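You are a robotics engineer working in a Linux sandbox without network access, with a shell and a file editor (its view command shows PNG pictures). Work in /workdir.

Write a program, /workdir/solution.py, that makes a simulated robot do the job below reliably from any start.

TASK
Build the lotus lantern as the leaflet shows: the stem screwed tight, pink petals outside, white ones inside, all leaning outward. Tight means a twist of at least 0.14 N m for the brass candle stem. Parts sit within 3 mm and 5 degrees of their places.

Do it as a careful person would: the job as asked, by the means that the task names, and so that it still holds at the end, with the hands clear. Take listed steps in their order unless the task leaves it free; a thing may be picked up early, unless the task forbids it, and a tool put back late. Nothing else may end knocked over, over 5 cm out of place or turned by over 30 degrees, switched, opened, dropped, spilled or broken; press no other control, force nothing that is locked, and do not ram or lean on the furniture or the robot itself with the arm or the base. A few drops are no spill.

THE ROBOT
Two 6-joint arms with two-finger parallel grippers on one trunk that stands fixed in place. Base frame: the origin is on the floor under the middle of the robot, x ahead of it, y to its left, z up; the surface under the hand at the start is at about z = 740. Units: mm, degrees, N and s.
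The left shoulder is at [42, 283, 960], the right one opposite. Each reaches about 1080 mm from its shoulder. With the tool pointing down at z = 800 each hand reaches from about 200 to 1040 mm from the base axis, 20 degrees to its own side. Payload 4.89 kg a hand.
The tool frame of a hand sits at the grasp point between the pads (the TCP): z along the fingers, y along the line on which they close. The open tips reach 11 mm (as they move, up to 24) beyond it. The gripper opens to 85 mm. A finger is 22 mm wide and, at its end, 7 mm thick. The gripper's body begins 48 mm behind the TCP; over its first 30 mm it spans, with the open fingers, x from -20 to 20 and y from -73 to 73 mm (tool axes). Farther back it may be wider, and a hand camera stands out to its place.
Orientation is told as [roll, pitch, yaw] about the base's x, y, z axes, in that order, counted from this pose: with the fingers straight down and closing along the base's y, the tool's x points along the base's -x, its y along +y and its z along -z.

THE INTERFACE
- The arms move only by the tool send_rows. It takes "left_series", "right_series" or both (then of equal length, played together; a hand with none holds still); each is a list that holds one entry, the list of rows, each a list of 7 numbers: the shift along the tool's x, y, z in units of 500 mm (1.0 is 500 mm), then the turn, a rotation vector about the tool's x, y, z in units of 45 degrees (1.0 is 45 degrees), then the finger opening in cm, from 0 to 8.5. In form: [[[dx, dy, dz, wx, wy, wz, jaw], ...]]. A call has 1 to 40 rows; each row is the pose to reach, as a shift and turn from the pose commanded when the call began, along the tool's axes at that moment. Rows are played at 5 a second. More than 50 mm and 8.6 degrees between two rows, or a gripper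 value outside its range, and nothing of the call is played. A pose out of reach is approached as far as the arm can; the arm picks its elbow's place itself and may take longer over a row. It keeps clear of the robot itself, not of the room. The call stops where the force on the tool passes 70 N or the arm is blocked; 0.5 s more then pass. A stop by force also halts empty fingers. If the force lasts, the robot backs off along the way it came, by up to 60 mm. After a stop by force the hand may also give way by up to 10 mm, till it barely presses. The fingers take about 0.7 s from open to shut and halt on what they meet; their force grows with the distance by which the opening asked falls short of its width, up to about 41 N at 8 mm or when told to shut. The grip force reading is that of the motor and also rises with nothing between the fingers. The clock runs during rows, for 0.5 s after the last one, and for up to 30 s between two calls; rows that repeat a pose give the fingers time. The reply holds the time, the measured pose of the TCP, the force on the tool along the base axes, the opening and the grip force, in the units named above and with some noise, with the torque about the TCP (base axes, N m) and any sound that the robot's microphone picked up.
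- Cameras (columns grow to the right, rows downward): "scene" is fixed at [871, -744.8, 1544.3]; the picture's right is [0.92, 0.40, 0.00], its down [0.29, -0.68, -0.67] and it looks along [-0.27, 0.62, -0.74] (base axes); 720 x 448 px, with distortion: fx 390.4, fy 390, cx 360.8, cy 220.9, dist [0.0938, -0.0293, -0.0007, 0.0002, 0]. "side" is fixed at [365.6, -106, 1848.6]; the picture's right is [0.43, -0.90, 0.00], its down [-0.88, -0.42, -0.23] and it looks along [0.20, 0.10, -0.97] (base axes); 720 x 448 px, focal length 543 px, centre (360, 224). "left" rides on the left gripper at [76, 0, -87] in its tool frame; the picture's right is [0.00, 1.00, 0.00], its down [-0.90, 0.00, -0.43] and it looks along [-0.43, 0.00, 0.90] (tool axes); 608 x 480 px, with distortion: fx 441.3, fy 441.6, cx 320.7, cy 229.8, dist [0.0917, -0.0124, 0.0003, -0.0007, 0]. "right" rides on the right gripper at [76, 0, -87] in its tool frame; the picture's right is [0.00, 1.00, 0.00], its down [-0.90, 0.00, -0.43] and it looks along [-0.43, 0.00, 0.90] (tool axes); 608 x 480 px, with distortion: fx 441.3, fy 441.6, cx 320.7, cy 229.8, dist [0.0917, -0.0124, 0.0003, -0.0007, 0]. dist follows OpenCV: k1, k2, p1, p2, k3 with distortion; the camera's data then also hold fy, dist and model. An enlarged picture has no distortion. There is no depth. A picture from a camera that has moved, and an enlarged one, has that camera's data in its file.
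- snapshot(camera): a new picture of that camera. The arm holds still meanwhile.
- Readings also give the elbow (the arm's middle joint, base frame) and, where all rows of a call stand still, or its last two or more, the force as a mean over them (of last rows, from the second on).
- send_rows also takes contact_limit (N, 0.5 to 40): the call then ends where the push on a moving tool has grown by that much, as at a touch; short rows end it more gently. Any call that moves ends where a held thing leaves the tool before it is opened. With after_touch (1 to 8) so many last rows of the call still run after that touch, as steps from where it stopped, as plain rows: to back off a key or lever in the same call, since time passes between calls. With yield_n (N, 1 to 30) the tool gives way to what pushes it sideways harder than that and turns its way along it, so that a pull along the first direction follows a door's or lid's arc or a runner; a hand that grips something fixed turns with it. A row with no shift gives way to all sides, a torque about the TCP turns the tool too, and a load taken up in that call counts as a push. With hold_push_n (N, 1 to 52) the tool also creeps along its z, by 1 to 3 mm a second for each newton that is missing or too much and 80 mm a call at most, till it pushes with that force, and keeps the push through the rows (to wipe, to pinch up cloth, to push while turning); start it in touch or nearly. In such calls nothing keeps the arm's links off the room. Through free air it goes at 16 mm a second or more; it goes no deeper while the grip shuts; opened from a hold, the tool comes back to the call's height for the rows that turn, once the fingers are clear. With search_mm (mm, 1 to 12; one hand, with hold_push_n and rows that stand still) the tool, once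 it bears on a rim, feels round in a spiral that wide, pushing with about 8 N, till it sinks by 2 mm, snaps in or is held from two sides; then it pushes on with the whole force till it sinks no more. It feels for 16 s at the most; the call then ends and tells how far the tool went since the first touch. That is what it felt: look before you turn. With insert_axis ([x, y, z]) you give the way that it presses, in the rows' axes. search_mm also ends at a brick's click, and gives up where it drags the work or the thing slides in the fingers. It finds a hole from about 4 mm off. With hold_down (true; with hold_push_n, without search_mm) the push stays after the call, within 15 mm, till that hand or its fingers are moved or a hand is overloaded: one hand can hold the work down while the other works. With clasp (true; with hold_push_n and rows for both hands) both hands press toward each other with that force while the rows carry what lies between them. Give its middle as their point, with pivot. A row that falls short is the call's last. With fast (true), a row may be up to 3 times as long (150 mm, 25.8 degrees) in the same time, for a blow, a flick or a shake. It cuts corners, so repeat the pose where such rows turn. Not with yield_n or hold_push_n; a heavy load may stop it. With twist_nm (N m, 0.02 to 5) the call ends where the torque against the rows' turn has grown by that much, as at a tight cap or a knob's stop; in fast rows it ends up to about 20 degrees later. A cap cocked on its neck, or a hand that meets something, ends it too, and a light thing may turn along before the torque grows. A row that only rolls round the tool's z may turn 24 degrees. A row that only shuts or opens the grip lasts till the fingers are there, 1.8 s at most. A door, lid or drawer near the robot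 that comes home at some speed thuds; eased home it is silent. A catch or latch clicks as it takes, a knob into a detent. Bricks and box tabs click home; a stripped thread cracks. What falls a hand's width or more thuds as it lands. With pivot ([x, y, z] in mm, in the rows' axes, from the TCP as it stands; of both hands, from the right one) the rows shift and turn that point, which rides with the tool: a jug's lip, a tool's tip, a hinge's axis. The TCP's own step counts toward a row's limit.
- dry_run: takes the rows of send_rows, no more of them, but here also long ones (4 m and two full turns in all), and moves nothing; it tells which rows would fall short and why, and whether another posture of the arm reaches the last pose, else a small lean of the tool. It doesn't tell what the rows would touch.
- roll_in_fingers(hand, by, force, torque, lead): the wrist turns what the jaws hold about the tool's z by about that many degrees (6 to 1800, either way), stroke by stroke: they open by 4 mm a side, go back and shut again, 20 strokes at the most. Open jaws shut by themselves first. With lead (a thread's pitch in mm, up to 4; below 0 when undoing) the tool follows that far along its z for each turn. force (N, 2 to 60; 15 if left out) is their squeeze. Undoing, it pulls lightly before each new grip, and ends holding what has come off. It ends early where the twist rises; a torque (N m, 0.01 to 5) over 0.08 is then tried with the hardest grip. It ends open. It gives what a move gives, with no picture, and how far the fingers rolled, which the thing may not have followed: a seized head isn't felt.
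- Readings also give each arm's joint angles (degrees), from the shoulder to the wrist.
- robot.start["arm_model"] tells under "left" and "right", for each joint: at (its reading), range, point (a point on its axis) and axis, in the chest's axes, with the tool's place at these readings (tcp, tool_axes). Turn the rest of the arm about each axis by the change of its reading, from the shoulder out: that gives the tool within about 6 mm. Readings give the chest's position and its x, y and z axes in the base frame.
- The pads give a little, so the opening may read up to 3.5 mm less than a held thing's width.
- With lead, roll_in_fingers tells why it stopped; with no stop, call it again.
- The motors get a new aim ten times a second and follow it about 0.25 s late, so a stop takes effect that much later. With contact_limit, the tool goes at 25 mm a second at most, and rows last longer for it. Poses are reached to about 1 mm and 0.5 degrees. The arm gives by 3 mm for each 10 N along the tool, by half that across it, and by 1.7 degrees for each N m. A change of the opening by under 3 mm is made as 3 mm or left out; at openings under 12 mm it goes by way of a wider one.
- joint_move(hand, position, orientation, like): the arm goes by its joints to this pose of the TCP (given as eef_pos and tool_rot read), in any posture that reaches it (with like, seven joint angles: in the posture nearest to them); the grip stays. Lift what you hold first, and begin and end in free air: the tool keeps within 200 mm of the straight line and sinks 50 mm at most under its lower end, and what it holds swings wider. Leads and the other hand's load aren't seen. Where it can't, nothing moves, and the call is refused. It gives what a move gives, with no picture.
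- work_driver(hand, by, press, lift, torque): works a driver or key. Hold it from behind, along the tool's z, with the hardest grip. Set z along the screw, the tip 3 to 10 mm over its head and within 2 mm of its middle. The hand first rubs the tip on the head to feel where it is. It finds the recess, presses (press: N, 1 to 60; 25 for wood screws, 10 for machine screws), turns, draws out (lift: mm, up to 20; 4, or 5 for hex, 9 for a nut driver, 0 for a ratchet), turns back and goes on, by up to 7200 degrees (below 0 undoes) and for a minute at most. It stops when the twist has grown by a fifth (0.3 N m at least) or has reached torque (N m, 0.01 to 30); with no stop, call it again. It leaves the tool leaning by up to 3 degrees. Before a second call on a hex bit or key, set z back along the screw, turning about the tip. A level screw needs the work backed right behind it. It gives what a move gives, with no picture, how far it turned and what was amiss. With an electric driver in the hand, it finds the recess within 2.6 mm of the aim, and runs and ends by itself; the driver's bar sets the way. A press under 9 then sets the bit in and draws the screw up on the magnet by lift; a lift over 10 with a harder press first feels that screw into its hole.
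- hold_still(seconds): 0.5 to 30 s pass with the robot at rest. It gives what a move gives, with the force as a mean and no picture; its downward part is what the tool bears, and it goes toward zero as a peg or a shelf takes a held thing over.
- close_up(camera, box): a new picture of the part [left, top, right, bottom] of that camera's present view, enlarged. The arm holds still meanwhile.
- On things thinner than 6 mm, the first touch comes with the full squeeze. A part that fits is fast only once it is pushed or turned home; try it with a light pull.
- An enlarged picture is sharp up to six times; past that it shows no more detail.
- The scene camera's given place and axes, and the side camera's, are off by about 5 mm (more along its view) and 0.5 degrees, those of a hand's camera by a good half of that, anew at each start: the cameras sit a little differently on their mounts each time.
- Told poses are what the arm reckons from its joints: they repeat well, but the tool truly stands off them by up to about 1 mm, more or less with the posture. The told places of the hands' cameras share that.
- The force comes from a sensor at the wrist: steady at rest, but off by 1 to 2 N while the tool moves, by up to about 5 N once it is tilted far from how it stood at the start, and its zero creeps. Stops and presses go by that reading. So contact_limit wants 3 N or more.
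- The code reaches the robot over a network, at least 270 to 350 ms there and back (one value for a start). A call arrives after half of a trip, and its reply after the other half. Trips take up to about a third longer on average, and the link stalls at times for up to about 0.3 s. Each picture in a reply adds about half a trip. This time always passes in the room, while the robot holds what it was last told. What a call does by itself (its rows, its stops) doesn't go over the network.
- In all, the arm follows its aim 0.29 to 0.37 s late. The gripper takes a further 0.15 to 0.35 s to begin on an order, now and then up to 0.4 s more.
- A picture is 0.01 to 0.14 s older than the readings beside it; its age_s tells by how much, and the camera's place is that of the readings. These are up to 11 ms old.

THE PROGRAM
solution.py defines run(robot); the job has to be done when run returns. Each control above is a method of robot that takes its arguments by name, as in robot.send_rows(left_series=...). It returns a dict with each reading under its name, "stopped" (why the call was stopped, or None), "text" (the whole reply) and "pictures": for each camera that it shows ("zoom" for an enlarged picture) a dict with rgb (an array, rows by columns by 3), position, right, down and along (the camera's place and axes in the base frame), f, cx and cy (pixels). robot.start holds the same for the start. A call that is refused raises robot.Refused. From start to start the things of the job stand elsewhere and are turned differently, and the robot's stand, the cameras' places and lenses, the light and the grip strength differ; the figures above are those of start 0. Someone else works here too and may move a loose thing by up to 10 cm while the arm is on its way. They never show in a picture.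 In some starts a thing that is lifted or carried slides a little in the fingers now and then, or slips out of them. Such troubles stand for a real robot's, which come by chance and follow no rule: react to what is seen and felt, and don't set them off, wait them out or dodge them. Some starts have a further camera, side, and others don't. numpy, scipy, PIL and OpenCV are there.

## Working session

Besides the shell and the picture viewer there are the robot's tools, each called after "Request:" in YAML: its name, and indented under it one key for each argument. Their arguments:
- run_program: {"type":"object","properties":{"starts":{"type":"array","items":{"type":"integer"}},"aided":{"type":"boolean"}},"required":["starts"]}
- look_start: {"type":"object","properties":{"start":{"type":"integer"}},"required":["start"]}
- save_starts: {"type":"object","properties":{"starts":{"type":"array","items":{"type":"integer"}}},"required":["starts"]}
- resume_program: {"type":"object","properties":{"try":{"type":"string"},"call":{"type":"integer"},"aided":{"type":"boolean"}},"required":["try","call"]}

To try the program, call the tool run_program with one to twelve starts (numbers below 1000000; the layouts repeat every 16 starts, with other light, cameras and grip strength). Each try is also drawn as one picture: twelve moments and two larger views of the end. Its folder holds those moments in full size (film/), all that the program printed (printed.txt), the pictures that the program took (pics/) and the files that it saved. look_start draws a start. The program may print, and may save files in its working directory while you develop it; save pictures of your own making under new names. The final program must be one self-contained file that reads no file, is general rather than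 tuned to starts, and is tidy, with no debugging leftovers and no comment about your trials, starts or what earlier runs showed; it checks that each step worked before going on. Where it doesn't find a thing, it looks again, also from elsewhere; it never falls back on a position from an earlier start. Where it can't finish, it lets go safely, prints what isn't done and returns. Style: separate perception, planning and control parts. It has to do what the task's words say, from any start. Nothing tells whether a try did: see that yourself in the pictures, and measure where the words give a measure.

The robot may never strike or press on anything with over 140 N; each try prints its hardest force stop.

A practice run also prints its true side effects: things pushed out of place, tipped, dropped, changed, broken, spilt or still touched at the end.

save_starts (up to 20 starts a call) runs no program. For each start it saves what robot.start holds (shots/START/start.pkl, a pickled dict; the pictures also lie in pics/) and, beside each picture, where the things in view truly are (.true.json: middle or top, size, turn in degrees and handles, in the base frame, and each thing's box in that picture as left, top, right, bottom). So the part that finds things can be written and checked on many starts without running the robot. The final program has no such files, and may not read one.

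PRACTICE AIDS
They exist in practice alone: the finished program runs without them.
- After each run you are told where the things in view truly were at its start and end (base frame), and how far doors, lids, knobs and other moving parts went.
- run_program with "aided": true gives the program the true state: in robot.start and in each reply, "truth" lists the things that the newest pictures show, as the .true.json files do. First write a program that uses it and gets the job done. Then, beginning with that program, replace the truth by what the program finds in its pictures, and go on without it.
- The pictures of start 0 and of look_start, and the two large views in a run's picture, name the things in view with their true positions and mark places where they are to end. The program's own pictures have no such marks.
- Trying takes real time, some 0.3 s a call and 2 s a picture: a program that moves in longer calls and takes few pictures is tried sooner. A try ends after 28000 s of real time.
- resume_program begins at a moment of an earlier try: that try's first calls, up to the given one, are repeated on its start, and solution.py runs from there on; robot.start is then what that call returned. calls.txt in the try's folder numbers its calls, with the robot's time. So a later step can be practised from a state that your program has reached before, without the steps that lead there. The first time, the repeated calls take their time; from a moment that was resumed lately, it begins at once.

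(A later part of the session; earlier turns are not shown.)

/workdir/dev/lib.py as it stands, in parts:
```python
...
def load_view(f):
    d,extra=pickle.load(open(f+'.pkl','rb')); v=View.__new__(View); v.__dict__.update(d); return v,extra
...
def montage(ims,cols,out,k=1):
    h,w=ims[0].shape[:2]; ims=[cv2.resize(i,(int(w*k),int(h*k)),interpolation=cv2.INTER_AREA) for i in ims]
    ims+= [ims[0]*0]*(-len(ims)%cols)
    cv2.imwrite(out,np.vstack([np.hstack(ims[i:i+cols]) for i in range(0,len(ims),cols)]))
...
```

```bash
cd /workdir && sed -n 200,400p src/35_find.py; cat src/40_room.py; cat dev/lib.py
```

```text
                    for shape in RACKS]
        score, spot, angle, shape = max(placings, key=lambda placing: placing[0])
        if score < 15000:
            break
        guess = pose_of([*spot, RACK_TOP], turn_z(angle))
        cell = (spot - MAP_CORNER) / MAP_STEP
        cv2.circle(values, (int(cell[1]), int(cell[0])), int(130 / MAP_STEP), -1.0, -1)
        fit = fit_shape(shape, views, guess, guess, [6, 6, 0.1, 0.01, 0.01, 3], (8, 5, 2.5))
        racks.append((shape, fit.pose))
    return racks


def fit_round(kind, views, guess, spread=(6, 6, 1, 0.01, 0.01), reaches=(5, 3, 2, 1.5),
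              hidden=None):
    fit = fit_shape(ROUND[kind], views, guess, guess, [*spread, 0.01], reaches, hidden)
    return Part(kind, fit.pose, fit.support)


def find_round(kind, views, scene):
    """The stem, liner or tealight where it stands on the table, on a board or on the base."""
    shape, found = ROUND[kind], []
    measure = {"stem": brassiness, "liner": warmth, "tealight": paleness}[kind]
    for floor in (TABLE_Z, RACK_TOP, BASE_TOP):
        top = floor + shape.height
        for spot in disc_spots(*mosaic(views, top, measure), shape.radius, 14):
            guess = pose_of([*spot, top])
            near = views_of(views, transform(guess, shape.cloud))
            if near and not scene.off_limits(guess[:3, 3], near[0].eye):
                part = fit_round(kind, near, guess)
                found += [part] if any(looks_like(part, view) for view in near) else []
        best = max(found, key=lambda part: part.support, default=None)
        if best and best.support > 0.58:
            return best
    return None


def fit_petal(kind, views, guess, spread, reaches=(5, 3, 2, 1), pivot=None, hidden=None):
    """`spread`: shifts across, along and up, then pitch, roll and yaw about the pivot."""
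    across = unit(guess[:3, 0] * [1, 1, 0])
    frame = pose_of(transform(guess, PETAL[kind].waist if pivot is None else pivot),
                    np.c_[across, np.cross(UP, across), UP])
    fit = fit_shape(PETAL[kind], views, guess, frame, spread, reaches, hidden)
    return Part(kind, fit.pose, fit.support)


def glass_blobs(view, kind):
    """Outlines of the patches that may be a petal's glass, whole and sharply bounded."""
    if kind == "pink":
        values, levels = pinkness(view.colours), (0.05, 0.09, 0.14)
    else:
        values, levels = paleness(view.colours), np.arange(-0.3, 1.0, 0.09)
    edge = cv2.erode(view.clear, np.ones((5, 5)), borderValue=0) == 0
    blobs = []
    for level in levels:
        mask = cv2.morphologyEx((values > level).astype(np.uint8), cv2.MORPH_OPEN, np.ones((3, 3)))
        for contour in cv2.findContours(mask, cv2.RETR_LIST, cv2.CHAIN_APPROX_NONE)[0]:
            area = -cv2.contourArea(contour, oriented=True)
            if area < 150 or edge[contour[:, 0, 1], contour[:, 0, 0]].mean() > 0.12:
                continue
            moments = cv2.moments(contour)
            centre = np.array([moments["m10"], moments["m01"]]) / moments["m00"]
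            spot = view.on_level(centre, TABLE_Z + 20)[0]
            solidity = area / cv2.contourArea(cv2.convexHull(contour))
            if 450 < area / view.scale(spot) ** 2 < 6500 and solidity > 0.8:
                blobs.append((solidity * area ** 0.08, centre, spot, contour))
    kept = []
    for blob in sorted(blobs, key=lambda blob: -blob[0]):
        if all(np.linalg.norm(blob[2] - other[2]) > 8 for other in kept):
            kept.append(blob)
    return [blob[1:] for blob in kept]


@dataclass
class Attitude:
    """A way in which a petal may lie or stand, and how far a fit may stray from it."""
    name: str
    pose: np.ndarray
    spread: tuple


@lru_cache(maxsize=None)
def petal_attitudes(kind, unusual):
    """The usual ones, on the table or a board; or those in which a fall may leave it."""
    shape = PETAL[kind]
    if unusual:
        return [Attitude("any", shape.resting(turn_x(pitch) @ turn_z(roll), TABLE_Z + lift),
                         (8, 8, 6, 12, 20, 10))
                for pitch in range(-170, 190, 20) for roll in (0, -40, 40) for lift in (0, 22, 50)]
    flat, propped, standing = (turn_x(pitch) for pitch in (*shape.rests, -RESTING_LEAN))
    return [Attitude("flat", shape.resting(flat), (6, 6, 0.2, 0.3, 0.3, 8)),
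            Attitude("propped", shape.resting(propped), (6, 6, 0.2, 1.5, 1.5, 8)),
            Attitude("on board", shape.resting(flat, RACK_TOP), (6, 6, 0.2, 0.3, 0.3, 8)),
            Attitude("standing", shape.resting(standing, TABLE_Z + 5), (6, 6, 0.2, 1, 0.5, 8))]


def likelihood(part, attitude, scene):
    """The petal's support, less where it would hang in the air or be sunk into something."""
    floor = scene.floor(part.cloud)
    gaps = part.cloud[:, 2] - floor
    if attitude.name == "standing":
        return part.support * (floor[0] > TABLE_Z)
    if attitude.name == "on board":
        return part.support * (0.95 if np.mean(floor > TABLE_Z) > 0.7 else 0.0)
    hanging = attitude.name == "propped" and floor.max() == TABLE_Z
    return part.support * (0.85 if hanging else 1) * (0.8 if np.mean(gaps < -6) > 0.06 else 1)


def petal_guesses(view, kind, centre, contour, unusual, count):
    """The poses whose outlines look most like this blob."""
    shape = PETAL[kind]
    inside = np.zeros(view.rgb.shape[:2], np.uint8)
    cv2.drawContours(inside, [contour], -1, 1, -1)
    distance = (cv2.distanceTransform(inside, cv2.DIST_L2, 3)
                + cv2.distanceTransform(1 - inside, cv2.DIST_L2, 3))
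    outline = (shape.wire + 1.5 * shape.inward)[::2]
    middle = np.average(shape.rim * [0, 1, 1], axis=0, weights=shape.rim[:, 0])
    yaws = np.array([turn_z(angle) for angle in range(0, 360, 6)])
    guesses = []
    for attitude in petal_attitudes(kind, unusual):
        rotations = yaws @ attitude.pose[:3, :3]
        anchor = view.on_level(centre, transform(attitude.pose, middle)[2])[0]
        points = anchor + (outline - middle) @ rotations.transpose(0, 2, 1)
        pixels = view.project(points.reshape(-1, 3)).reshape(len(yaws), -1, 2)
        misfit = np.minimum(view.sample(distance, pixels) / view.scale(anchor), 6).mean(axis=1)
        for i in np.flatnonzero((misfit <= np.roll(misfit, 1)) & (misfit < np.roll(misfit, -1))):
            guesses.append((misfit[i], attitude,
                            pose_of(anchor - rotations[i] @ middle, rotations[i])))
    return [guess[1:] for guess in sorted(guesses, key=lambda g: g[0])[:count] if guess[0] < 4]


def same_petal(a, b):
    """Whether two finds lie so much upon each other that they must be one petal."""
    gaps = np.linalg.norm(a.cloud[::3, None, :2] - b.cloud[None, ::2, :2], axis=2)
    return a.kind == b.kind and np.mean(gaps.min(axis=1) < 6) > 0.6


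def explains(part, view, pixel):
    hull = cv2.convexHull(view.project(part.cloud).astype(np.float32))
    depth = cv2.pointPolygonTest(hull, tuple(map(float, pixel)), True)
    return depth > 6 * view.scale(part.middle)


def find_petals(kind, views, scene, unusual=False):
    """The petals of one colour that the views show, other than those already in the scene."""
    known, found = scene.built + scene.loose, []
    blobs = [(view, *blob) for view in views for blob in glass_blobs(view, kind)]
    blobs.sort(key=lambda blob: np.linalg.norm(blob[1] - blob[0].centre) / blob[0].focal[0])
    for view, centre, spot, contour in blobs:
        sure = known + [part for part in found if part.support > 0.55]
        if scene.off_limits(spot, view.eye) or any(explains(part, view, centre) for part in sure):
            continue
        tries = []
        for attitude, guess in petal_guesses(view, kind, centre, contour, unusual,
                                             10 if unusual else 7):
            near = views_of(views, transform(guess, PETAL[kind].cloud[::4]), 3) or [view]
            part = fit_petal(kind, near, guess, attitude.spread,
                             pivot=None if unusual else np.zeros(3))
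            tries.append(Part(kind, part.pose, likelihood(part, attitude, scene)))
        best = max(tries, key=lambda part: part.support, default=None)
        if best and best.support > 0.33 and looks_like(best, view):
            found.append(best)
    kept = []
    for part in sorted(found, key=lambda part: -part.support):
        if not any(same_petal(part, other) for other in known + kept):
            kept.append(part)
    return kept


def looks_like(part, view):
    """Whether the middle of a part has the colour of its kind."""
    if part.kind in PETAL:
        spots = PETAL[part.kind].rim[3:-3] * [0, 1, 1]
    else:
        spots = circle(ROUND[part.kind].radius / 2, count=12)
    colours = view.sample(view.colours, view.project(transform(part.pose, spots))[None])
    pink, warm, brassy = (np.median(measure(colours)) for measure in (pinkness, warmth, brassiness))
    return {"pink": pink > 0.06, "white": pink < 0.06 and warm < 0.3, "stem": brassy > 0.5,
            "liner": warm > 0.45, "tealight": pink < 0.06 and warm < 0.3}[part.kind]
# ======================================================================================
# Planning: keeping clear of things on the way
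# ======================================================================================

FAR = 40.0                              # a clearance that is plenty
TRAVEL_CLEARANCE = 18.0
LEAST_LEEWAY = 3.0
ROW_SHIFT, ROW_TURN = 46.0, 8.2


@dataclass
class Load:
    """A part in a hand, with its pose in the tool frame and the width that the fingers feel."""
    kind: str
    pose: np.ndarray
    width: float

    def cloud(self, tool):
        return transform(tool @ self.pose, SHAPE[self.kind].cloud)

    def tool_for(self, pose):
        return pose @ inverse(self.pose)


def figure_of(kinematics, tool, opening, load=None):
    """An arm as balls (x, y, z, radius), for the other arm to keep off."""
    hand = transform(tool, hand_points(round(opening))[0])
    balls = [np.c_[hand, np.full(len(hand), 3.0)]]
    posture = kinematics.solve(tool)
    if posture:
        balls.append(np.c_[posture.balls, posture.radii + 10])
    if load:
        cloud = load.cloud(tool)
        balls.append(np.c_[cloud, np.zeros(len(cloud))])
    return np.concatenate(balls)


class Room:
    """What an arm has to keep off: the things of a scene, and perhaps the other arm."""

    def __init__(self, scene, without=(), figure=np.zeros((0, 4))):
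        parts = [part for part in scene.built + scene.loose if part not in without]
        self.drums = np.array([(*scene.base[:2, 3], BASE_RADIUS, BASE_TOP)]
                              + [(*part.pose[:2, 3], ROUND[part.kind].radius, part.pose[2, 3])
                                 for part in parts if part.kind in ROUND])
        self.racks = [(inverse(pose), np.r_[shape.half, 0]) for shape, pose in scene.racks]
        self.to_leaflet = None if scene.leaflet is None else inverse(scene.leaflet)
        petals = np.concatenate([part.cloud for part in parts if part.kind in PETAL]
                                + [np.zeros((1, 3))])
        self.points = np.concatenate([petals, figure[:, :3]])
        self.radii = np.concatenate([np.full(len(petals), 0.5), figure[:, 3]])
        self.tree = cKDTree(self.points)

    def solid_distances(self, points):
        """From the base, the round parts, the boards, the leaflet, the wall and the next desk."""
        x, y, z = points.T
        gaps = [np.maximum(cdist(points[:, :2], self.drums[:, :2]) - self.drums[:, 2],
                           z[:, None] - self.drums[:, 3]).min(axis=1),
                np.maximum(WORK_HALF_SIZE[1] - np.abs(y - WORK_MIDDLE[1]), z - TABLE_Z - 70)]
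        gaps += [box_distances(transform(to_rack, points), -half - 100 * UP, half)
                 for to_rack, half in self.racks]
        if self.to_leaflet is not None:
            x, y, z = transform(self.to_leaflet, points).T
            depth, _, height = LEAFLET.TOP
            face = (z * depth - x * height) / np.hypot(depth, height)
            gaps += [np.max([face, np.abs(y) - LEAFLET.HALF_WIDTH, z - height], axis=0) - 4,
                     LEAFLET.WALL - x]
        return np.min(gaps, axis=0)

    def distance_to(self, cloud):
        return min(self.solid_distances(cloud).min(), self.tree.query(cloud)[0].min() - 2)

    def clearance(self, kinematics, tool, opening, load=None):
        """The least gap around the arm, the hand and its load; negative where they don't fit.

        The fingers' ends may go close to things and right down to the table, the rest may not."""
        posture = kinematics.solve(tool)
        if posture is None or posture.leeway < 0:
            return -FAR
        points, slim = hand_points(round(opening))
        hand, boxes = transform(tool, points), gripper_boxes(opening)
        local = transform(inverse(tool), self.points)
        near = box_distances(local, boxes.min(axis=(0, 1)), boxes.max(axis=(0, 1))) < FAR + self.radii
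        hand[slim, 2] += 4
        gaps = [np.minimum(self.solid_distances(hand), hand[:, 2] - TABLE_Z) - 3 * ~slim,
                box_distances(local[near, None], boxes[:, 0], boxes[:, 1])
                - self.radii[near, None] - 3 * ~SLIM_BOXES,
                np.minimum(self.solid_distances(posture.balls), posture.balls[:, 2] - TABLE_Z)
                - posture.radii - 8,
                (cdist(posture.balls, self.points) - self.radii).min(axis=1) - posture.radii - 8]
        if load:
            cloud = load.cloud(tool)
            gaps += [self.distance_to(cloud), cloud[:, 2] - TABLE_Z]
        return min(np.min(gap, initial=FAR) for gap in gaps)

    def clearance_along(self, kinematics, tools, opening, load=None, enough=0.0):
        """The least clearance at these poses; it gives up at the first one below `enough`."""
        least = FAR
        for tool in tools:
            least = min(least, self.clearance(kinematics, tool, opening, load))
            if least < enough:
                break
        return least


def line(start, goal, step=ROW_SHIFT):
    """Evenly spaced poses on the shortest way from `start` (left out) to `goal`."""
    distance, angle = gap_between(start, goal)
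    count = int(max(1, np.ceil(distance / step), np.ceil(angle / ROW_TURN)))
    return [blend(start, goal, (k + 1) / count) for k in range(count)]


def glide(kinematics, start, goal):
    """Like line(), but the wrist rolls the way round that its range allows.  None if it can't."""
    ends = [kinematics.solve(pose) for pose in (start, goal)]
    if None in ends:
        return None
    swing = unit(np.cross(start[:3, 2], goal[:3, 2])) * angle_between(start[:3, 2], goal[:3, 2])
    count = len(line(start, goal))
    while count < 150:
        path = [start]
        for share in np.arange(1, count + 1) / count:
            pose = pose_of(start[:3, 3] + share * (goal - start)[:3, 3],
                           turn(share * swing) @ start[:3, :3])
            posture = kinematics.solve(pose)
            if posture is None:
                return None
            roll = ends[0].roll + share * (ends[1].roll - ends[0].roll)
            path.append(pose @ pose_of(rotation=turn_z((roll - posture.roll) * kinematics.mirror[1])))
        excess = max(gap_between(a, b)[1] for a, b in zip(path, path[1:])) / ROW_TURN
        if excess <= 1:
            return path[1:-1] + [goal]
        count = int(np.ceil(count * excess))
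    return None


def raised(pose, height):
    return shifted(pose, max(0.0, height - pose[2, 3]) * UP)


def route(room, kinematics, start, goal, opening, load=None):
    """The lowest clear way up, across and down to the goal; None if there is none."""
    need = min(TRAVEL_CLEARANCE,
               room.clearance_along(kinematics, [start, goal], opening, load, -FAR) - 2)
    if room.clearance(kinematics, goal, opening, load) < 0:
        return None
    ends = [(raised(start, height), raised(goal, height))
            for height in (0, *(TABLE_Z + np.array([130, 170, 220, 290, 400])))]
    ways = [[*pair] for pair in ends]
    ways += [[a, pose_of(halfway, blend(a, b, 0.5)[:3, :3]), b] for a, b in ends[3:]
             for halfway in ([520, (a[1, 3] + b[1, 3]) / 2, max(a[2, 3], b[2, 3])],)]
    for way in ways:
        path = []
        for a, b in zip([start] + way, way + [goal]):
            leg = [] if gap_between(a, b) < (0.1, 0.1) else glide(kinematics, a, b)
            if leg is None:
                break
            path += path[-1:] * bool(leg) + leg
        else:
            between = [blend(a, b, 0.5) for a, b in zip([start] + path, path)]
            if room.clearance_along(kinematics, path + between, opening, load, need) >= need:
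                return path or [goal]
    return None


def camera_tool(target, bearing, dip, distance, mount=CAMERA_MOUNT):
    """The tool pose from which a hand's camera looks at a target, along this bearing and dip."""
    along = np.cos(np.radians(dip)) * heading(bearing) - np.sin(np.radians(dip)) * UP
    right = heading(bearing + 90)
    camera = pose_of(target - distance * along, np.c_[right, np.cross(along, right), along])
    return camera @ inverse(mount)
import glob,os,pickle,json,sys
_src=''.join(open(f).read()+'\n' for f in sorted(glob.glob('/workdir/src/*.py')))
open('/tmp/lib_all.py','w').write(_src)
exec(compile(_src,'/tmp/lib_all.py','exec'))
np.set_printoptions(precision=2,suppress=True,linewidth=170)
def view_of(pic,hand,pos,opening=85,mount=CAMERA_MOUNT):
    Rc=Rotation.from_matrix(np.c_[pic['right'],pic['down'],pic['along']]).as_matrix()
    return View(pic,hand,pose_of(pos,Rc@CAMERA_MOUNT[:3,:3].T),opening,mount)
def draw(view,shape,pose,im=None,k=1):
    if im is None: im=cv2.resize(view.rgb[:,:,::-1],None,fx=k,fy=k,interpolation=cv2.INTER_CUBIC)
    e=shape.edges(transform(inverse(pose),view.eye)); P=transform(pose,e.points); ok=e.visible&view.sees(P)
    for p,w in zip(view.project(P)[ok],e.weight[ok]):
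        cv2.circle(im,tuple((((p+.5)*k-.5)*16).astype(int)),14,(255,0,0) if w==1 else (0,255,0) if w<.5 else (0,0,255),-1,cv2.LINE_AA,4)
    return im
def load_view(f):
    d,extra=pickle.load(open(f+'.pkl','rb')); v=View.__new__(View); v.__dict__.update(d); return v,extra
def truth_pose(colour,c,yaw,phi):
    ctr=np.array([0,69/2-1.75,75/2]) if colour=='pink' else np.array([0,25/2-1.75,93/2])
    R=turn_z(yaw)@turn_x(phi); return pose_of(np.array(c)-R@ctr,R)
def rpy(p): return Rotation.from_matrix(p[:3,:3]).as_euler('xyz',degrees=True)
def montage(ims,cols,out,k=1):
    h,w=ims[0].shape[:2]; ims=[cv2.resize(i,(int(w*k),int(h*k)),interpolation=cv2.INTER_AREA) for i in ims]
    ims+= [ims[0]*0]*(-len(ims)%cols)
    cv2.imwrite(out,np.vstack([np.hstack(ims[i:i+cols]) for i in range(0,len(ims),cols)]))
def survey(n):
    f=glob.glob('/workdir/runs/00[78]_start%d/survey.pkl'%(n+16))[0]
    return [view_of(p,h,e) for h,p,e,r in pickle.load(open(f,'rb'))]
def truths(n):
    T={}
    for f in glob.glob('/workdir/shots/%d/pics/*.true.json'%(n%16)):
        for t in json.load(open(f))['things']: T[(t['name'],tuple(t['centre']))]=t
    return list(T.values())
def ctr_of(p):
    if p.kind in PETAL: return transform(p.pose,[0,69/2-1.75,75/2] if p.kind=='pink' else [0,25/2-1.75,93/2])
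    return p.pose[:3,3]-[0,0,SHAPE[p.kind].height/2]
def compare(p,T):
    c=ctr_of(p); t=min([t for t in T if p.kind in t['name']],key=lambda t:np.linalg.norm(c-t['centre']))
    d=c-t['centre']
    if p.kind in PETAL: return np.linalg.norm(d[:2]),d[2],wrap(azimuth(p.pose[:3,0])-t['yaw']),angle_between(p.pose[:3,2],UP)-t['tilt']
    return np.linalg.norm(d[:2]),d[2],0,0
def unpack(d):
    v=View.__new__(View); v.__dict__.update(d); return v
def calibrated(n):
    f='/tmp/cal%d.pkl'%n
    vs,cal,base,truth=pickle.load(open(glob.glob('/workdir/runs/01[45]_start%d/survey.pkl'%(n+32))[0],'rb'))
    vs=[unpack(d) for d in vs]; cal=[unpack(d) for d in cal]
    if not os.path.exists(f): pickle.dump(calibrate(cal,base),open(f,'wb'))
    m,base=pickle.load(open(f,'rb'))[:2]; k=0
    for v in vs+cal: v.pose=v.tool@m[v.hand]
    return vs,cal,base,m,k
def scene_of(n):
    f='/tmp/scene%d.pkl'%n
    if not os.path.exists(f):
        vs,cal,base,m,k=calibrated(n); sc=Scene(base,find_leaflet(vs,base),find_racks(vs))
        sc.loose=[find_round(k,vs,sc) for k in ROUND]
        for k in PETAL: sc.loose+=find_petals(k,vs,sc)
        pickle.dump((sc.base,sc.leaflet,[(RACKS.index(s),p) for s,p in sc.racks],[(p.kind,p.pose,p.support) for p in sc.loose]),open(f,'wb'))
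    b,l,r,ps=pickle.load(open(f,'rb')); sc=Scene(b,l,[(RACKS[i],p) for i,p in r],[Part(*p) for p in ps]); sc.outline_ground(); return sc
def kin_of(n):
    st=pickle.load(open('/workdir/shots/%d/start.pkl'%n,'rb'))
    return {h:Kinematics(h,st['arm_model'][h],np.array(st['chest position'],float)) for h in HANDS}
```

```bash
cd /workdir && cat src/45_jobs.py
```

```text
# ======================================================================================
# Planning: which part next, by which hand and with which grip
# ======================================================================================

FINGER_PLAY = 9.0                       # the fingers come this much wider than the part
RELEASE_PLAY = 6.0                      # and leave it this much wider
LOOK_BACK = 70.0                        # a hand looks at a part from this far before its grip
HOVER = 100.0                           # a petal arrives this high over its seat
TIP_HEIGHT = 0.7                        # of the fingertips over what a part lies on
LANTERN_BERTH = 235.0                   # other work is done this far from the lantern's middle
SETTING_LEANS = {"pink": (-20, -10, -28, -35, 0, -42), "white": (15, 25, 5, -5, 35, -12)}
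NO_WAY = 1e4


@dataclass(frozen=True)
class Grip:
    """A way to hold a part.

    Styles: "rim" round a round part; "waist" by a petal's edges, fit for setting it in;
    "tab" by the ends of its tab, fit for handing it over; "across" only to move it away.
    The angle is the hand's lean in a petal's frame, or its yaw over a round part."""
    kind: str
    style: str
    angle: float
    camera_inside: bool = True
    cost: float = 0.0

    @property
    def width(self):
        return 16.0 if self.style == "tab" else SHAPE[self.kind].width

    @property
    def opening(self):
        return self.width + FINGER_PLAY

    @property
    def depths(self):
        """How far the fingertips should reach past the point that they hold, and at least."""
        if self.style == "rim":
            return ROUND[self.kind].grip_depth, 5.0
        return {"waist": (9.0, 2.5), "tab": (6.5, 0.3), "across": (7.0, 1.2)}[self.style]

    @cached_property
    def pose(self):
        """Of the tool in the part's frame."""
        if self.style == "rim":
            pose = pose_of(rotation=turn_z(self.angle) @ TOOL_DOWN)
        else:
            pose = pose_of([0, 0, 7] if self.style == "tab" else PETAL[self.kind].waist,
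                           turn_x(-self.angle) @ turn_z(90 if self.camera_inside else -90)
                           @ TOOL_DOWN)
        return backed(pose, finger_reach(self.width) - self.depths[0])

    @property
    def load(self):
        return Load(self.kind, inverse(self.pose), self.width)


@lru_cache(maxsize=None)
def setting_grips(kind):
    if kind in ROUND:
        return [Grip(kind, "rim", yaw, cost=abs(yaw) / 90) for yaw in range(-165, 180, 15)]
    return [Grip(kind, "waist", lean, inside, 1.5 * rank + (0 if inside else 14))
            for rank, lean in enumerate(SETTING_LEANS[kind]) for inside in (True, False)]


def pitch_of(pose):
    return float(np.degrees(np.arctan2(pose[2, 1], pose[2, 2])))


def upright_grips(part, style):
    """Grips from about straight above on a petal as it lies."""
    return [Grip(part.kind, style, round(pitch_of(part.pose) + tilt), inside,
                 abs(tilt) / 6 + inside)
            for tilt in (0, -12, 12, -24, 24) for inside in (False, True)]


def tightness(clearance):
    """The cost of having this little room."""
    return NO_WAY if clearance < 0 else 4 * max(0.0, 3.8 - clearance)


def strain(kinematics, tool):
    """The cost of a posture near the arm's limits."""
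    posture = kinematics.solve(tool)
    if posture is None or posture.leeway < LEAST_LEEWAY:
        return NO_WAY
    return 0.3 * max(0.0, 14 - posture.leeway)


def lies_under(lower, upper):
    """Whether one part would lift the other one with it."""
    near = cdist(lower.cloud[:, :2], upper.cloud[:, :2]) < 3.5
    above = (upper.cloud[:, 2] - lower.cloud[:, 2:])[near]
    return len(above) > 5 and above.mean() > 0


def tip_height(scene, tool, width):
    """How high the fingertips stay over the floor while they shut on, or leave, this width."""
    ys = np.array([width, width + FINGER_PLAY + 14]) / 2
    tips = transform(tool, grid([-11, 0, 11], np.r_[ys, -ys], [finger_reach(width)]))
    return float(np.min(tips[:, 2] - scene.floor(tips)))


@dataclass
class Pick:
    """Where a hand is to shut on a part."""
    part: Part
    hand: str
    grip: Grip
    tool: np.ndarray
    cost: float

    def load(self, tool):
        """How the part sits in a hand that shut on it at this pose; shutting centres it."""
        pose = inverse(tool) @ self.part.pose
        return Load(self.part.kind, shifted(pose, [0, -pose[1, 3], 0]), self.grip.width)


@dataclass
class Job:
    """Take a part; perhaps hand it over at a meeting pose; set it in its place, or else aside."""
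    pick: Pick
    place: tuple = None
    second_grip: Grip = None
    meeting: np.ndarray = None


class Planner:
    def __init__(self, kinematics):
        self.kinematics = kinematics
        self.failed_picks, self.failed_settings = [], []
        self.crowding = {}

    # ---- taking a part

    def pick(self, scene, room, part, hand, grip):
        """The pick with this hand and grip, or None if there is no room for it."""
        tool = part.pose @ grip.pose
        if tool[2, 2] > -0.55:
            return None
        lack = max(0.0, TIP_HEIGHT - tip_height(scene, tool, grip.width)) / -tool[2, 2]
        tool, kinematics = backed(tool, lack), self.kinematics[hand]
        lookout = backed(tool, LOOK_BACK)
        cost = max(strain(kinematics, tool), strain(kinematics, lookout))
        if lack > grip.depths[0] - grip.depths[1] or cost >= NO_WAY:
            return None

        def room_at(pose):
            way = [backed(pose, back) for back in (0, 10, 25, 45)] + [shifted(pose, 55 * UP)]
            return room.clearance_along(kinematics, way, grip.opening, enough=-3)

        clearance = room_at(tool)
        if -3 < clearance < 2.5:            # it may fit with one finger close to the part
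            sidesteps = [shifted(tool, side * tool[:3, 1]) for side in (0, -3, 3)]
            gaps = [clearance] + [room_at(pose) - 1 for pose in sidesteps[1:]]
            tool, clearance = sidesteps[int(np.argmax(gaps))], max(gaps)
        cost += tightness(clearance)
        if cost >= NO_WAY or room.clearance(kinematics, lookout, WIDE_OPEN) < 2:
            return None
        cost += grip.cost + 0.25 * lack ** 2 - SIDE[hand] * tool[1, 3] / 250
        cost += sum(3 + 12 * (old.hand == hand and gap_between(old.tool, tool)[1] < 8)
                    for old in self.failed_picks
                    if np.linalg.norm(old.part.middle - part.middle) < 12)
        return Pick(part, hand, grip, tool, cost)

    def picks(self, scene, room, part, grips):
        found = [self.pick(scene, room, part, hand, grip) for hand in HANDS for grip in grips]
        return sorted(filter(None, found), key=lambda pick: pick.cost)

    def useful_picks(self, scene, room, part):
        """Picks after which the part can go to the lantern."""
        tabs = upright_grips(part, "tab") if part.kind in PETAL else []
        return self.picks(scene, room, part, setting_grips(part.kind) + tabs)

    # ---- setting it in

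    def setting_cost(self, scene, room, hand, load, place):
        kinematics = self.kinematics[hand]
        tool = load.tool_for(scene.seat(place, lean=0))
        way = ([shifted(tool, height * UP) for height in (0, 15, 35, 60, HOVER)]
               + [backed(tool, back) for back in (15, 35, LOOK_BACK)])
        cost = max(strain(kinematics, pose) for pose in (tool, way[4], way[-1]))
        if cost < NO_WAY:
            cost += tightness(room.clearance_along(kinematics, way, load.width + RELEASE_PLAY))
        return cost + 8 * self.failed_settings.count((hand, place))

    def round_seat(self, scene, hand, load):
        """The pose for a round part in its place that suits the hand best; it may turn at will."""
        room, seat = Room(scene), scene.seat((load.kind, 0))
        kinematics = self.kinematics[hand]

        def cost(pose):
            tool = load.tool_for(pose)
            return (strain(kinematics, tool) + gap_between(tool, pose_of(rotation=TOOL_DOWN))[1] / 30
                    + tightness(room.clearance(kinematics, tool, WIDE_OPEN)))
        return min((seat @ pose_of(rotation=turn_z(yaw)) for yaw in range(0, 360, 15)), key=cost)

    def meeting_pose(self, scene, pick, second_grip):
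        """Where, over the table and off the lantern, a petal can pass from hand to hand."""
        giver, taker = pick.hand, OTHER[pick.hand]
        held = inverse(pick.part.pose) @ pick.tool
        apart = wrap(pick.grip.angle - second_grip.angle)
        attitude = (turn_z(0 if apart * SIDE[giver] > 0 else 180)
                    @ turn_x(second_grip.angle + apart / 2))
        spots = scene.spots(70, 30)
        from_lantern = np.linalg.norm(spots[:, :2] - scene.base[:2, 3], axis=1)
        detour = np.linalg.norm(spots - pick.part.middle, axis=1) + from_lantern
        spots = spots[np.argsort(detour + 10 * np.maximum(LANTERN_BERTH - from_lantern, 0))][:24]
        room = Room(scene, [pick.part])
        for yaws in ((0, -20, 20), (-45, 45, -70, 70)):
            for spot, height, yaw in itertools.product(spots, (75, 130), yaws):
                pose = pose_of(spot + height * UP, turn_z(yaw) @ attitude)
                ways = {hand: [backed(pose @ grip, back) for back in (0, 35, LOOK_BACK)]
                        for hand, grip in ((giver, held), (taker, second_grip.pose))}
                if (all(strain(self.kinematics[hand], tool) < 2
                        for hand in HANDS for tool in ways[hand][::2])
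                        and all(room.clearance_along(self.kinematics[hand], ways[hand], 65,
                                                     enough=20) >= 20 for hand in HANDS)
                        and self.hands_pass(scene, pick, second_grip, ways)):
                    return pose
        return None

    def hands_pass(self, scene, pick, second_grip, ways):
        """Whether each hand can come and go while the other one holds the petal."""
        openings = {pick.hand: pick.grip.opening, OTHER[pick.hand]: second_grip.opening}
        for hand, other in OTHER.items():
            figure = figure_of(self.kinematics[other], ways[other][0], openings[other])
            if Room(scene, [pick.part], figure).clearance_along(
                    self.kinematics[hand], ways[hand], openings[hand]) < 4:
                return False
        return True

    def petal_job(self, scene, parts):
        """Shares the free slots out among the loose petals, and returns the job to begin with."""
        room, kind = Room(scene), parts[0].kind
        places, grips = scene.free_places(kind), setting_grips(kind)
        setting = {(hand, grip, place): self.setting_cost(scene, room, hand, grip.load, place)
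                   for hand in HANDS for grip in grips for place in places}
        options = {}
        for i, part in enumerate(parts):
            picks = self.useful_picks(scene, room, part)
            for j, place in enumerate(places):
                way = np.linalg.norm(scene.seat(place)[:3, 3] - part.middle) / 150
                jobs = [(way + pick.cost + setting[pick.hand, pick.grip, place], Job(pick, place))
                        for pick in picks if pick.grip.style == "waist"]
                jobs += [(way + 16 + pick.cost + grip.cost + setting[OTHER[pick.hand], grip, place],
                          Job(pick, place, grip))
                         for pick in picks if pick.grip.style == "tab" for grip in grips]
                options[i, j] = sorted((job for job in jobs if job[0] < NO_WAY / 2),
                                       key=lambda job: job[0])
        costs = np.array([[options[i, j][0][0] if options[i, j] else 100.0
                           for j in range(len(places))] for i in range(len(parts))])
        shares = set(zip(*linear_sum_assignment(costs + self.doubts(parts)[:, None])))
        hurry = self.urgencies(scene, parts)
        for i, j in sorted(options, key=lambda ij: (-hurry[ij[0]] + costs[ij] / 10
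                                                    + 3 * (ij not in shares))):
            for _, job in options[i, j][:4]:
                if job.second_grip:
                    job.meeting = self.meeting_pose(scene, job.pick, job.second_grip)
                if job.second_grip is None or job.meeting is not None:
                    return job
        return None

    @staticmethod
    def doubts(parts):
        return np.array([60 * max(0.0, 0.5 - part.support) for part in parts])

    def urgencies(self, scene, parts):
        """Petals near the lantern go first, those that lie under others or are in doubt last."""
        return [-np.linalg.norm(part.middle - scene.base[:3, 3]) / 200 - doubt / 5
                - 10 * any(lies_under(part, other) for other in scene.loose if other is not part)
                for part, doubt in zip(parts, self.doubts(parts))]

    # ---- moving it out of the way

    def outlook(self, scene, part):
        """For each hand, the cost of its best useful pick of a part once the pink petals stand."""
        grown = replace(scene, filled=scene.filled + scene.free_places("pink"))
        room = Room(grown, [part])
        crowded = room.tree.query(part.cloud)[0].min() < 18
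        picks = [] if crowded else self.useful_picks(grown, room, part)
        return [min([30.0] + [pick.cost for pick in picks if pick.hand == hand]) for hand in HANDS]

    def crowds_lantern(self, scene, part):
        """Whether a petal is in the way of the pink ones, or would be out of reach beside them."""
        if part not in self.crowding:
            distance = np.linalg.norm(part.cloud[:, :2] - scene.base[:2, 3], axis=1).min()
            self.crowding[part] = (distance < LANTERN_BERTH - 20 and min(
                self.outlook(replace(scene, loose=[]), part)) > 17)
        return self.crowding[part]

    def resting_place(self, scene, hand, load, near):
        """A free place on the table or a board where the hand can lay its load down."""
        room, kinematics = Room(scene), self.kinematics[hand]
        if load.kind in ROUND:
            rest = pose_of((TABLE_Z + ROUND[load.kind].height) * UP)
        else:
            shape = PETAL[load.kind]
            lean = pitch_of(load.pose) + 180
            rest = shape.resting(turn_x(lean + np.clip(wrap(shape.rests[0] - lean), -48, 48)))
            rest = shifted(rest, -transform(rest, shape.waist) * [1, 1, 0])
        spots = scene.spots(25, 35)
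        spots = spots[np.linalg.norm(spots[:, :2] - scene.base[:2, 3], axis=1) > LANTERN_BERTH - 35]
        spots[:, 2] = scene.floor(spots) - TABLE_Z
        spots = spots[np.argsort(np.linalg.norm(spots - near, axis=1) / 2 + np.abs(spots[:, 1])
                                 + 8 * spots[:, 2])]
        free = room.tree.query(spots + TABLE_Z * UP)[0]
        usable = []
        for berth in (30, 16):
            for spot, yaw in itertools.product(spots[free > berth + 15], range(0, 360, 45)):
                part = Part(load.kind, pose_of(spot, turn_z(yaw)) @ rest)
                if not self.is_free(scene, room, part, berth):
                    continue
                tool = load.tool_for(part.pose)
                tool = shifted(tool, max(0.0, -tip_height(scene, tool, load.width)) * UP)
                way = [shifted(tool, up * UP) for up in (4, 30, 60)]
                if strain(kinematics, way[0]) > 1 or room.clearance_along(
                        kinematics, way, load.width + RELEASE_PLAY, enough=3) < 3:
                    continue
                costs = self.outlook(scene, part)
                usable.append((2 * min(costs) + max(costs), part.pose))
                if usable[-1][0] < 9 or len(usable) >= 30:
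                    return min(usable, key=lambda place: place[0])[1]
        return min(usable, key=lambda place: place[0])[1] if usable else None

    @staticmethod
    def is_free(scene, room, part, berth):
        """Whether a part would lie on one level, with this much room all round it."""
        around = (part.cloud[::6, None] + circle(berth, count=8)).reshape(-1, 3)
        floor = scene.floor(around)
        if floor.min() != floor.max() or floor[0] == BASE_TOP:
            return False
        around[:, 2] = floor + 6
        return (room.solid_distances(around).min() > 0
                and room.tree.query(part.cloud)[0].min() > berth)

    def clearing_job(self, scene, parts):
        """A job that moves one of these parts to a free place."""
        room = Room(scene)
        for part in sorted(parts, key=lambda part: any(
                lies_under(part, other) for other in scene.loose if other is not part)):
            grips = setting_grips(part.kind)
            if part.kind in PETAL:
                grips = upright_grips(part, "tab") + upright_grips(part, "across") + grips
            for pick in self.picks(scene, room, part, grips):
                return Job(pick)
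        return None

    # ---- the order of things

    def next_job(self, scene, kind):
        """The next job towards having the parts of this kind in their places."""
        parts = [part for part in scene.loose if part.kind == kind]
        job = None
        if kind in ROUND:
            for part in parts:
                picks = self.useful_picks(scene, Room(scene), part)
                job = Job(picks[0], (kind, 0)) if picks else None
        elif parts:
            crowding = [part for part in scene.loose if part.kind in PETAL
                        and scene.free_places("pink") and self.crowds_lantern(scene, part)]
            if [part.kind for part in crowding] == [kind]:
                job = self.petal_job(scene, crowding)
            job = job or self.clearing_job(scene, sorted(crowding, key=lambda p: p.kind == kind))
            job = job or self.petal_job(scene, parts) or self.clearing_job(scene, parts)
        neighbours = [other for other in scene.loose if other.kind != kind and any(
            cdist(other.cloud, part.cloud).min() < 45 for part in parts)]
        return job or self.clearing_job(scene, neighbours)


class HoleSearch:
    """Where to try next for a hole whose place is known only roughly."""

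    def __init__(self, doubt, play):
        self.play = np.array(play)
        self.spots = grid(*[np.linspace(-3, 3, 25) * doubt] * 2)
        self.belief = np.exp(-0.5 * np.sum((self.spots / doubt) ** 2, axis=1)) + 0.01

    def chances(self, offsets):
        """Of going in from each offset, were the hole at each of the spots."""
        return np.exp(-np.sum(((offsets[:, None] - self.spots) / self.play) ** 2, axis=2) ** 2)

    def next_offset(self):
        return np.r_[self.spots[np.argmax(self.chances(self.spots) @ self.belief)], 0.0]

    def rule_out(self, offset):
        self.belief *= 1 - 0.85 * self.chances(offset[None, :2])[0]
```

```bash
cd /workdir && cut -c1-220 runs/017_start64/printed.txt | head -90
```

```text
  45 SURVEY v12 base [703.1 -14.3] -24.6 leaflet True racks 2 s0.72 l0.91 t0.94 p0.61 p0.59 p0.57 p0.57 p0.55 p0.52 w0.68 w0.65 w0.62 w0.61 w0.54 w0.44
  45 JOB stem [ 450. -251.  775.] 0.72 right rim 0 in c-1 -> ('stem', 0) None cpu 8
  55   loose v13 ('0.92', '[1.1 0.4 0. ] [ 0. -0.  0.]')
  61   reach [-0.2  0.3 -0.1] tips 22.4
  63   grasp right 54.7 34.2
  68   round v14 0.69 [ 0.7  0.  -3.3] [-0.   3.5 -0. ]
  68   base v14 0.98 126 [-0.4 -0.1 -0. ]
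  78   press [ 0.2 -0.7  3.3] -> [ 0.1 -0.5 -7. ] False [-0.9  0.4  3. ]
 146   roll 1030.0 None [702.6 -14.7 809.6] 152.4
 178   !! the twist at the wrist rose to the torque asked for []
 178   roll 180.0 the twist at the wrist rose to the torque asked for [703.5 -16.  808.7] -27.1
 183   grasp right 54.7 34.1
 184   !! stopped in row 4 (right hand): the torque grew by the amount asked; the commanded pose is now the measured one []
The stem holds a twist of -0.01 N m.
 199   !! the twist at the wrist rose to the torque asked for []
 199   roll 0.0 the twist at the wrist rose to the torque asked for [702.4 -16.4 809.2] 30.7
 203   grasp right 54.4 34.5
 205   !! stopped in row 5 (right hand): the torque grew by the amount asked; the commanded pose is now the measured one []
The stem holds a twist of 0.18 N m.
 208   round v15 0.51 [ 1.9 -1.  -1.7] [2.6 2.1 0. ]
 208   seated v15 ('stem', 0) 0.51 [ 1.9 -1.  -1.7] [2.6 2.1 0. ]
 208 JOB liner [778. 142. 755.] 0.91 left rim 0 in c-1 -> ('liner', 0) None cpu 9
 216   loose v16 ('0.67', '[ 1.6  1.  -0. ] [-0.  0.  0.]')
 223   reach [-0.   0.1 -0.6] tips 9.0
 225   grasp left 46.8 16.4
 229   round v17 0.47 [-1.2  0.  -0.7] [0.  0.1 0. ]
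 229   base v17 0.07 9 [ 0.4 -0.4 -0.1]
Setback: the base isn't where it was.
 240   touch [ 0.2  0.8 -9.2] [ 0.7 -0.3 -0.2]
 244   laid [620.  171.5 776. ]
 259   base v23 0.10 6 [ 0.7 -0.7 -0.2]
Setback: the base is not to be seen.
 272   base v29 0.10 61 [ 1.1 -0.7 -0.9]
 272   round v29 0.79 [-0.1 -0.6 -0.4] [-0.4  1.3 -0. ]
 272   seated v29 ('stem', 0) 0.79 [-0.1 -0.6 -0.4] [-0.4  1.3 -0. ]
 272   round v29 0.79 [-0.1 -0.6 -0.4] [-0.4  1.3 -0. ]
 272   seated v29 ('stem', 0) 0.79 [-0.1 -0.6 -0.4] [-0.4  1.3 -0. ]
 272   round v29 0.79 [-0.1 -0.6 -0.4] [-0.4  1.3 -0. ]
 272   seated v29 ('stem', 0) 0.79 [-0.1 -0.6 -0.4] [-0.4  1.3 -0. ]
 272   round v29 0.79 [-0.1 -0.6 -0.4] [-0.4  1.3 -0. ]
 272   seated v29 ('stem', 0) 0.79 [-0.1 -0.6 -0.4] [-0.4  1.3 -0. ]
 272   round v29 0.79 [-0.1 -0.6 -0.4] [-0.4  1.3 -0. ]
 272   seated v29 ('stem', 0) 0.79 [-0.1 -0.6 -0.4] [-0.4  1.3 -0. ]
 272   round v29 0.79 [-0.1 -0.6 -0.4] [-0.4  1.3 -0. ]
 272   seated v29 ('stem', 0) 0.79 [-0.1 -0.6 -0.4] [-0.4  1.3 -0. ]
 272 SURVEY v29 base [705.2 -15.9] -42.5 leaflet True racks 2 l0.73 t0.95 p0.71 p0.67 p0.64 p0.61 p0.59 p0.48 w0.68 w0.66 w0.65 w0.64 w0.55
Setback: no liner is to be had.
 292   base v35 0.56 302 [ 0.  -1.3  0.6]
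 292 SURVEY v35 base [704.3 -16.9] -41.9 leaflet True racks 2 l0.66 t0.93 p0.63 p0.59 p0.58 p0.57 p0.55 p0.51 w0.69 w0.67 w0.62 w0.61 w0.55 w0.47
Setback: no liner is to be had.
 309   base v41 0.86 59 [-0.7 -1.  -0.3]
 309 SURVEY v41 base [703.1 -17.1] -42.3 leaflet True racks 2 l0.90 t0.93 p0.62 p0.61 p0.55 p0.54 p0.54 w0.67 w0.67 w0.66 w0.61 w0.53 w0.46
 309 JOB liner [617. 172. 775.] 0.90 left rim 0 in c-1 -> ('liner', 0) None cpu 33
 320   loose v42 None
Setback: the liner isn't where it was.
 336   base v48 0.68 422 [0.8 1.1 0.2]
 336 SURVEY v48 base [704.5 -16.8] -42.1 leaflet True racks 2 l0.72 t0.94 p0.71 p0.65 p0.64 p0.63 p0.57 p0.45 w0.67 w0.65 w0.63 w0.58 w0.55 w0.39
Setback: no liner is to be had.
 355   base v54 0.62 339 [-0.2 -0.4  0.1]
 355 SURVEY v54 base [704.1 -17. ] -42.0 leaflet True racks 2 l0.64 t0.95 p0.65 p0.60 p0.60 p0.60 p0.58 p0.52 w0.70 w0.63 w0.62 w0.61 w0.57 w0.49
Setback: no liner is to be had.
 372   base v60 0.88 63 [-0.6 -1.  -0.3]
 372 SURVEY v60 base [703.  -17.3] -42.3 leaflet True racks 2 l0.92 t0.90 p0.65 p0.63 p0.57 p0.56 p0.55 w0.67 w0.62 w0.62 w0.61 w0.46 w0.41
 372 JOB liner [617. 172. 775.] 0.92 left rim -15 in c2 -> ('liner', 0) None cpu 54
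 384   loose v61 None
Setback: the liner isn't where it was.
 400   base v67 0.71 438 [0.7 1.6 0.1]
 400 SURVEY v67 base [704.6 -16.6] -42.2 leaflet True racks 2 l0.74 t0.94 p0.72 p0.66 p0.65 p0.63 p0.53 p0.49 w0.67 w0.67 w0.59 w0.55 w0.50
Setback: no liner is to be had.
 420   base v73 0.58 317 [-0.4 -0.7  0.1]
 420 SURVEY v73 base [703.9 -16.9] -42.1 leaflet True racks 2 l0.66 t0.93 p0.63 p0.61 p0.61 p0.59 p0.57 p0.52 w0.68 w0.63 w0.60 w0.57 w0.55 w0.42
Setback: no liner is to be had.
 438   base v79 0.83 57 [-0.3 -1.  -0.3]
 438 SURVEY v79 base [703.  -17.4] -42.4 leaflet True racks 2 l0.92 t0.93 p0.62 p0.59 p0.59 p0.55 p0.53 w0.67 w0.67 w0.65 w0.59 w0.41 w0.36
 438 JOB liner [617. 172. 775.] 0.92 left rim 15 in c5 -> ('liner', 0) None cpu 73
 447   loose v80 None
Setback: the liner isn't where it was.
 463   base v86 0.66 409 [0.6 1.3 0.3]
 463 SURVEY v86 base [704.3 -16.9] -42.1 leaflet True racks 2 l0.72 t0.93 p0.72 p0.65 p0.63 p0.60 p0.55 p0.46 w0.66 w0.64 w0.62 w0.58 w0.53 w0.34
Setback: no liner is to be had.
 485   base v92 0.51 276 [-0.2 -0.4  0.1]
 485 SURVEY v92 base [703.9 -17. ] -42.0 leaflet True racks 2 l0.63 t0.92 p0.62 p0.59 p0.57 p0.56 p0.54 p0.52 w0.68 w0.63 w0.62 w0.58 w0.54 w0.44
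Setback: no liner is to be had.
 504   base v98 0.88 67 [-0.6 -0.5 -0.3]
 504 SURVEY v98 base [703.1 -17. ] -42.3 leaflet True racks 2 l0.90 t0.92 p0.60 p0.60 p0.57 p0.56 p0.54 w0.67 w0.64 w0.62 w0.62 w0.46 w0.42
 504 JOB liner [617. 172. 775.] 0.90 left rim -30 in c9 -> ('liner', 0) None cpu 98
 514   loose v99 None
Setback: the liner isn't where it was.
 530   base v105 0.73 455 [0.9 1.  0.1]
 530 SURVEY v105 base [704.4 -16.8] -42.2 leaflet True racks 2 l0.73 t0.95 p0.70 p0.65 p0.63 p0.62 p0.56 p0.47 w0.66 w0.66 w0.63 w0.61 w0.52 w0.45
```

```bash
cd /workdir && cut -c1-220 runs/017_start65/printed.txt | head -50; sed -n 1,70p runs/017_start64/calls.txt | cut -c1-200; ls runs; ls dev
```

```text
  45 SURVEY v12 base [667.1 -20.7] -20.3 leaflet True racks 2 s0.86 l0.85 t0.93 p0.60 p0.52 p0.50 p0.50 p0.49 p0.43 w0.60 w0.59 w0.57 w0.57 w0.53 w0.49
  45 JOB stem [ 486. -133.  776.] 0.86 right rim 0 in c-1 -> ('stem', 0) None cpu 9
  55   loose v13 ('0.96', '[ 1.1 -0.3 -0. ] [-0. -0. -0.]')
  61   reach [-0.5  0.1 -0.6] tips 23.3
Setback: the fingers shut to 0 mm on the stem.
  79   base v19 0.97 52 [ 1.7  1.2 -0. ]
  79 SURVEY v19 base [669.1 -20.2] -20.3 leaflet True racks 2 s0.88 l0.78 p0.53 p0.52 p0.51 p0.50 p0.50 p0.45 w0.66 w0.59 w0.58 w0.57 w0.57 w0.45
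  79 JOB stem [ 581. -136.  776.] 0.88 right rim 0 in c-1 -> ('stem', 0) None cpu 18
  91   loose v20 ('0.95', '[ 1.2  1.1 -0. ] [ 0.  0. -0.]')
  97   reach [ 0.5 -0.3  0.8] tips 22.0
  99   grasp right 54.7 30.2
 103   round v21 0.98 [-0.2 -0.1  0.1] [-0.2 -0.2  0. ]
 103   base v21 0.99 130 [-2.  -1.1  0. ]
 112   press [ 0.4 -0.6  3.5] -> [ 0.1 -0.4 -5. ] True [ 0.2  0.1 -1.7]
 179   roll 1030.0 None [666.9 -20.8 808.2] 152.0
 198   !! the twist at the wrist rose to the torque asked for []
 198   roll 39.0 the twist at the wrist rose to the torque asked for [666.9 -20.8 808.2] 14.3
 201   grasp right 54.7 31.1
 202   !! stopped in row 4 (right hand): the torque grew by the amount asked; the commanded pose is now the measured one []
The stem holds a twist of 0.01 N m.
 217   !! the twist at the wrist rose to the torque asked for []
 217   roll 1.0 the twist at the wrist rose to the torque asked for [666.7 -20.8 808.1] 29.5
 220   grasp right 54.7 30.5
 222   !! stopped in row 4 (right hand): the torque grew by the amount asked; the commanded pose is now the measured one []
The stem holds a twist of 0.01 N m.
 236   !! the twist at the wrist rose to the torque asked for []
 236   roll 1.0 the twist at the wrist rose to the torque asked for [666.7 -20.5 808. ] 29.7
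 240   grasp right 54.7 30.9
 241   !! stopped in row 4 (right hand): the torque grew by the amount asked; the commanded pose is now the measured one []
The stem holds a twist of 0.04 N m.
 312   roll -890.0 None [666.2 -20.5 811.7] -148.2
 314   grasp right 54.7 30.8
Setback: the stem doesn't get tight.
Setback: an arm fell short of its aim.
Setback: an arm fell short of its aim.
Setback: an arm fell short of its aim.
Setback: an arm fell short of its aim.
Setback: an arm fell short of its aim.
Setback: an arm fell short of its aim.
Setback: an arm fell short of its aim.
Setback: an arm fell short of its aim.
Setback: an arm fell short of its aim.
Setback: an arm fell short of its aim.
Setback: an arm fell short of its aim.
Setback: an arm fell short of its aim.
Setback: an arm fell short of its aim.
Setback: an arm fell short of its aim.
Setback: an arm fell short of its aim.
The hands could not be cleared: an arm fell short of its aim.
Not done: stem, liner, tealight, pink petal, white petal
1 2.3 s send_rows
2 2.6 s snapshot
3 3.1 s snapshot
4 5.4 s send_rows
5 5.8 s snapshot
6 6.3 s snapshot
7 8.6 s send_rows
8 8.9 s snapshot
9 9.4 s snapshot
10 11.7 s send_rows
11 15.8 s send_rows
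12 16.1 s close_up
13 19.5 s send_rows
14 19.8 s close_up
15 24.9 s send_rows
16 25.2 s close_up
17 28.6 s send_rows
18 32.2 s send_rows
19 32.5 s close_up
20 35.8 s send_rows
21 36.1 s close_up
22 41.3 s send_rows
23 41.6 s close_up
24 45.1 s send_rows
25 55.0 s send_rows
26 55.3 s close_up
27 57.3 s send_rows
28 60.9 s send_rows
29 63.4 s send_rows
30 65.5 s send_rows
31 68.4 s send_rows
32 68.8 s snapshot
33 70.5 s send_rows
34 71.9 s send_rows
35 73.3 s send_rows
36 74.7 s send_rows
37 77.5 s send_rows
38 146.2 s roll_in_fingers
39 150.4 s send_rows
40 177.9 s roll_in_fingers
41 180.3 s send_rows
42 182.8 s send_rows
43 184.2 s send_rows
44 185.9 s send_rows
45 199.1 s roll_in_fingers
46 200.4 s send_rows
47 202.7 s send_rows
48 204.8 s send_rows
49 206.4 s send_rows
50 208.4 s send_rows
51 208.7 s close_up
52 212.4 s send_rows
53 215.8 s send_rows
54 216.1 s close_up
55 218.1 s send_rows
56 219.4 s send_rows
57 223.0 s send_rows
58 224.8 s send_rows
59 226.8 s send_rows
60 228.9 s send_rows
61 229.2 s snapshot
62 234.2 s send_rows
63 235.5 s send_rows
64 239.7 s send_rows
65 240.9 s send_rows
66 242.5 s send_rows
67 244.2 s send_rows
68 246.9 s send_rows
69 249.7 s send_rows
70 249.9 s snapshot
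002_start0
003_start3
004_start3
005_start0
006_start0
007_start17
007_start18
007_start22
007_start23
008_start16
008_start19
008_start20
008_start21
008_start24
008_start25
008_start26
008_start27
008_start28
008_start29
008_start30
008_start31
009_start0
010_start0
011_start0
012_start0
013_start0
013_start3
014_start32
014_start33
014_start34
014_start35
014_start36
014_start37
014_start38
014_start39
015_start40
015_start41
015_start42
015_start43
015_start44
015_start45
015_start46
015_start47
016_start48
016_start49
017_start64
017_start65
basefit.py
build.sh
dims.py
e1.py
e2.py
e3.py
e4.py
e5.py
explib.py
lib.py
mont.py
ortho.py
pink.pkl
pink2.pkl
shapefit.py
shapefit2.py
t_find.py
t_kin.py
t_plan.py
trace.py
white.pkl
white2.pkl
x1.py
x2.py
x3.py
x4.py
x5.py
x6.py
x7.py
x8.py
xl.py
```

```bash
cd /workdir && cat > /tmp/a.py <<'E'
import sys; sys.path.insert(0,'/workdir/dev')
from lib import *
ims=[]
for s,n in ((64,13),(64,14),(64,15),(64,16),(64,17),(64,42),(65,20),(65,21)):
    v,e=load_view('/workdir/runs/017_start%d/v%03d'%(s,n))
    ims.append(v.rgb[:,:,::-1].copy())
montage(ims,3,'/tmp/m.png',0.9)
E
OMP_NUM_THREADS=1 python3 /tmp/a.py
```

```text
(no output)
```

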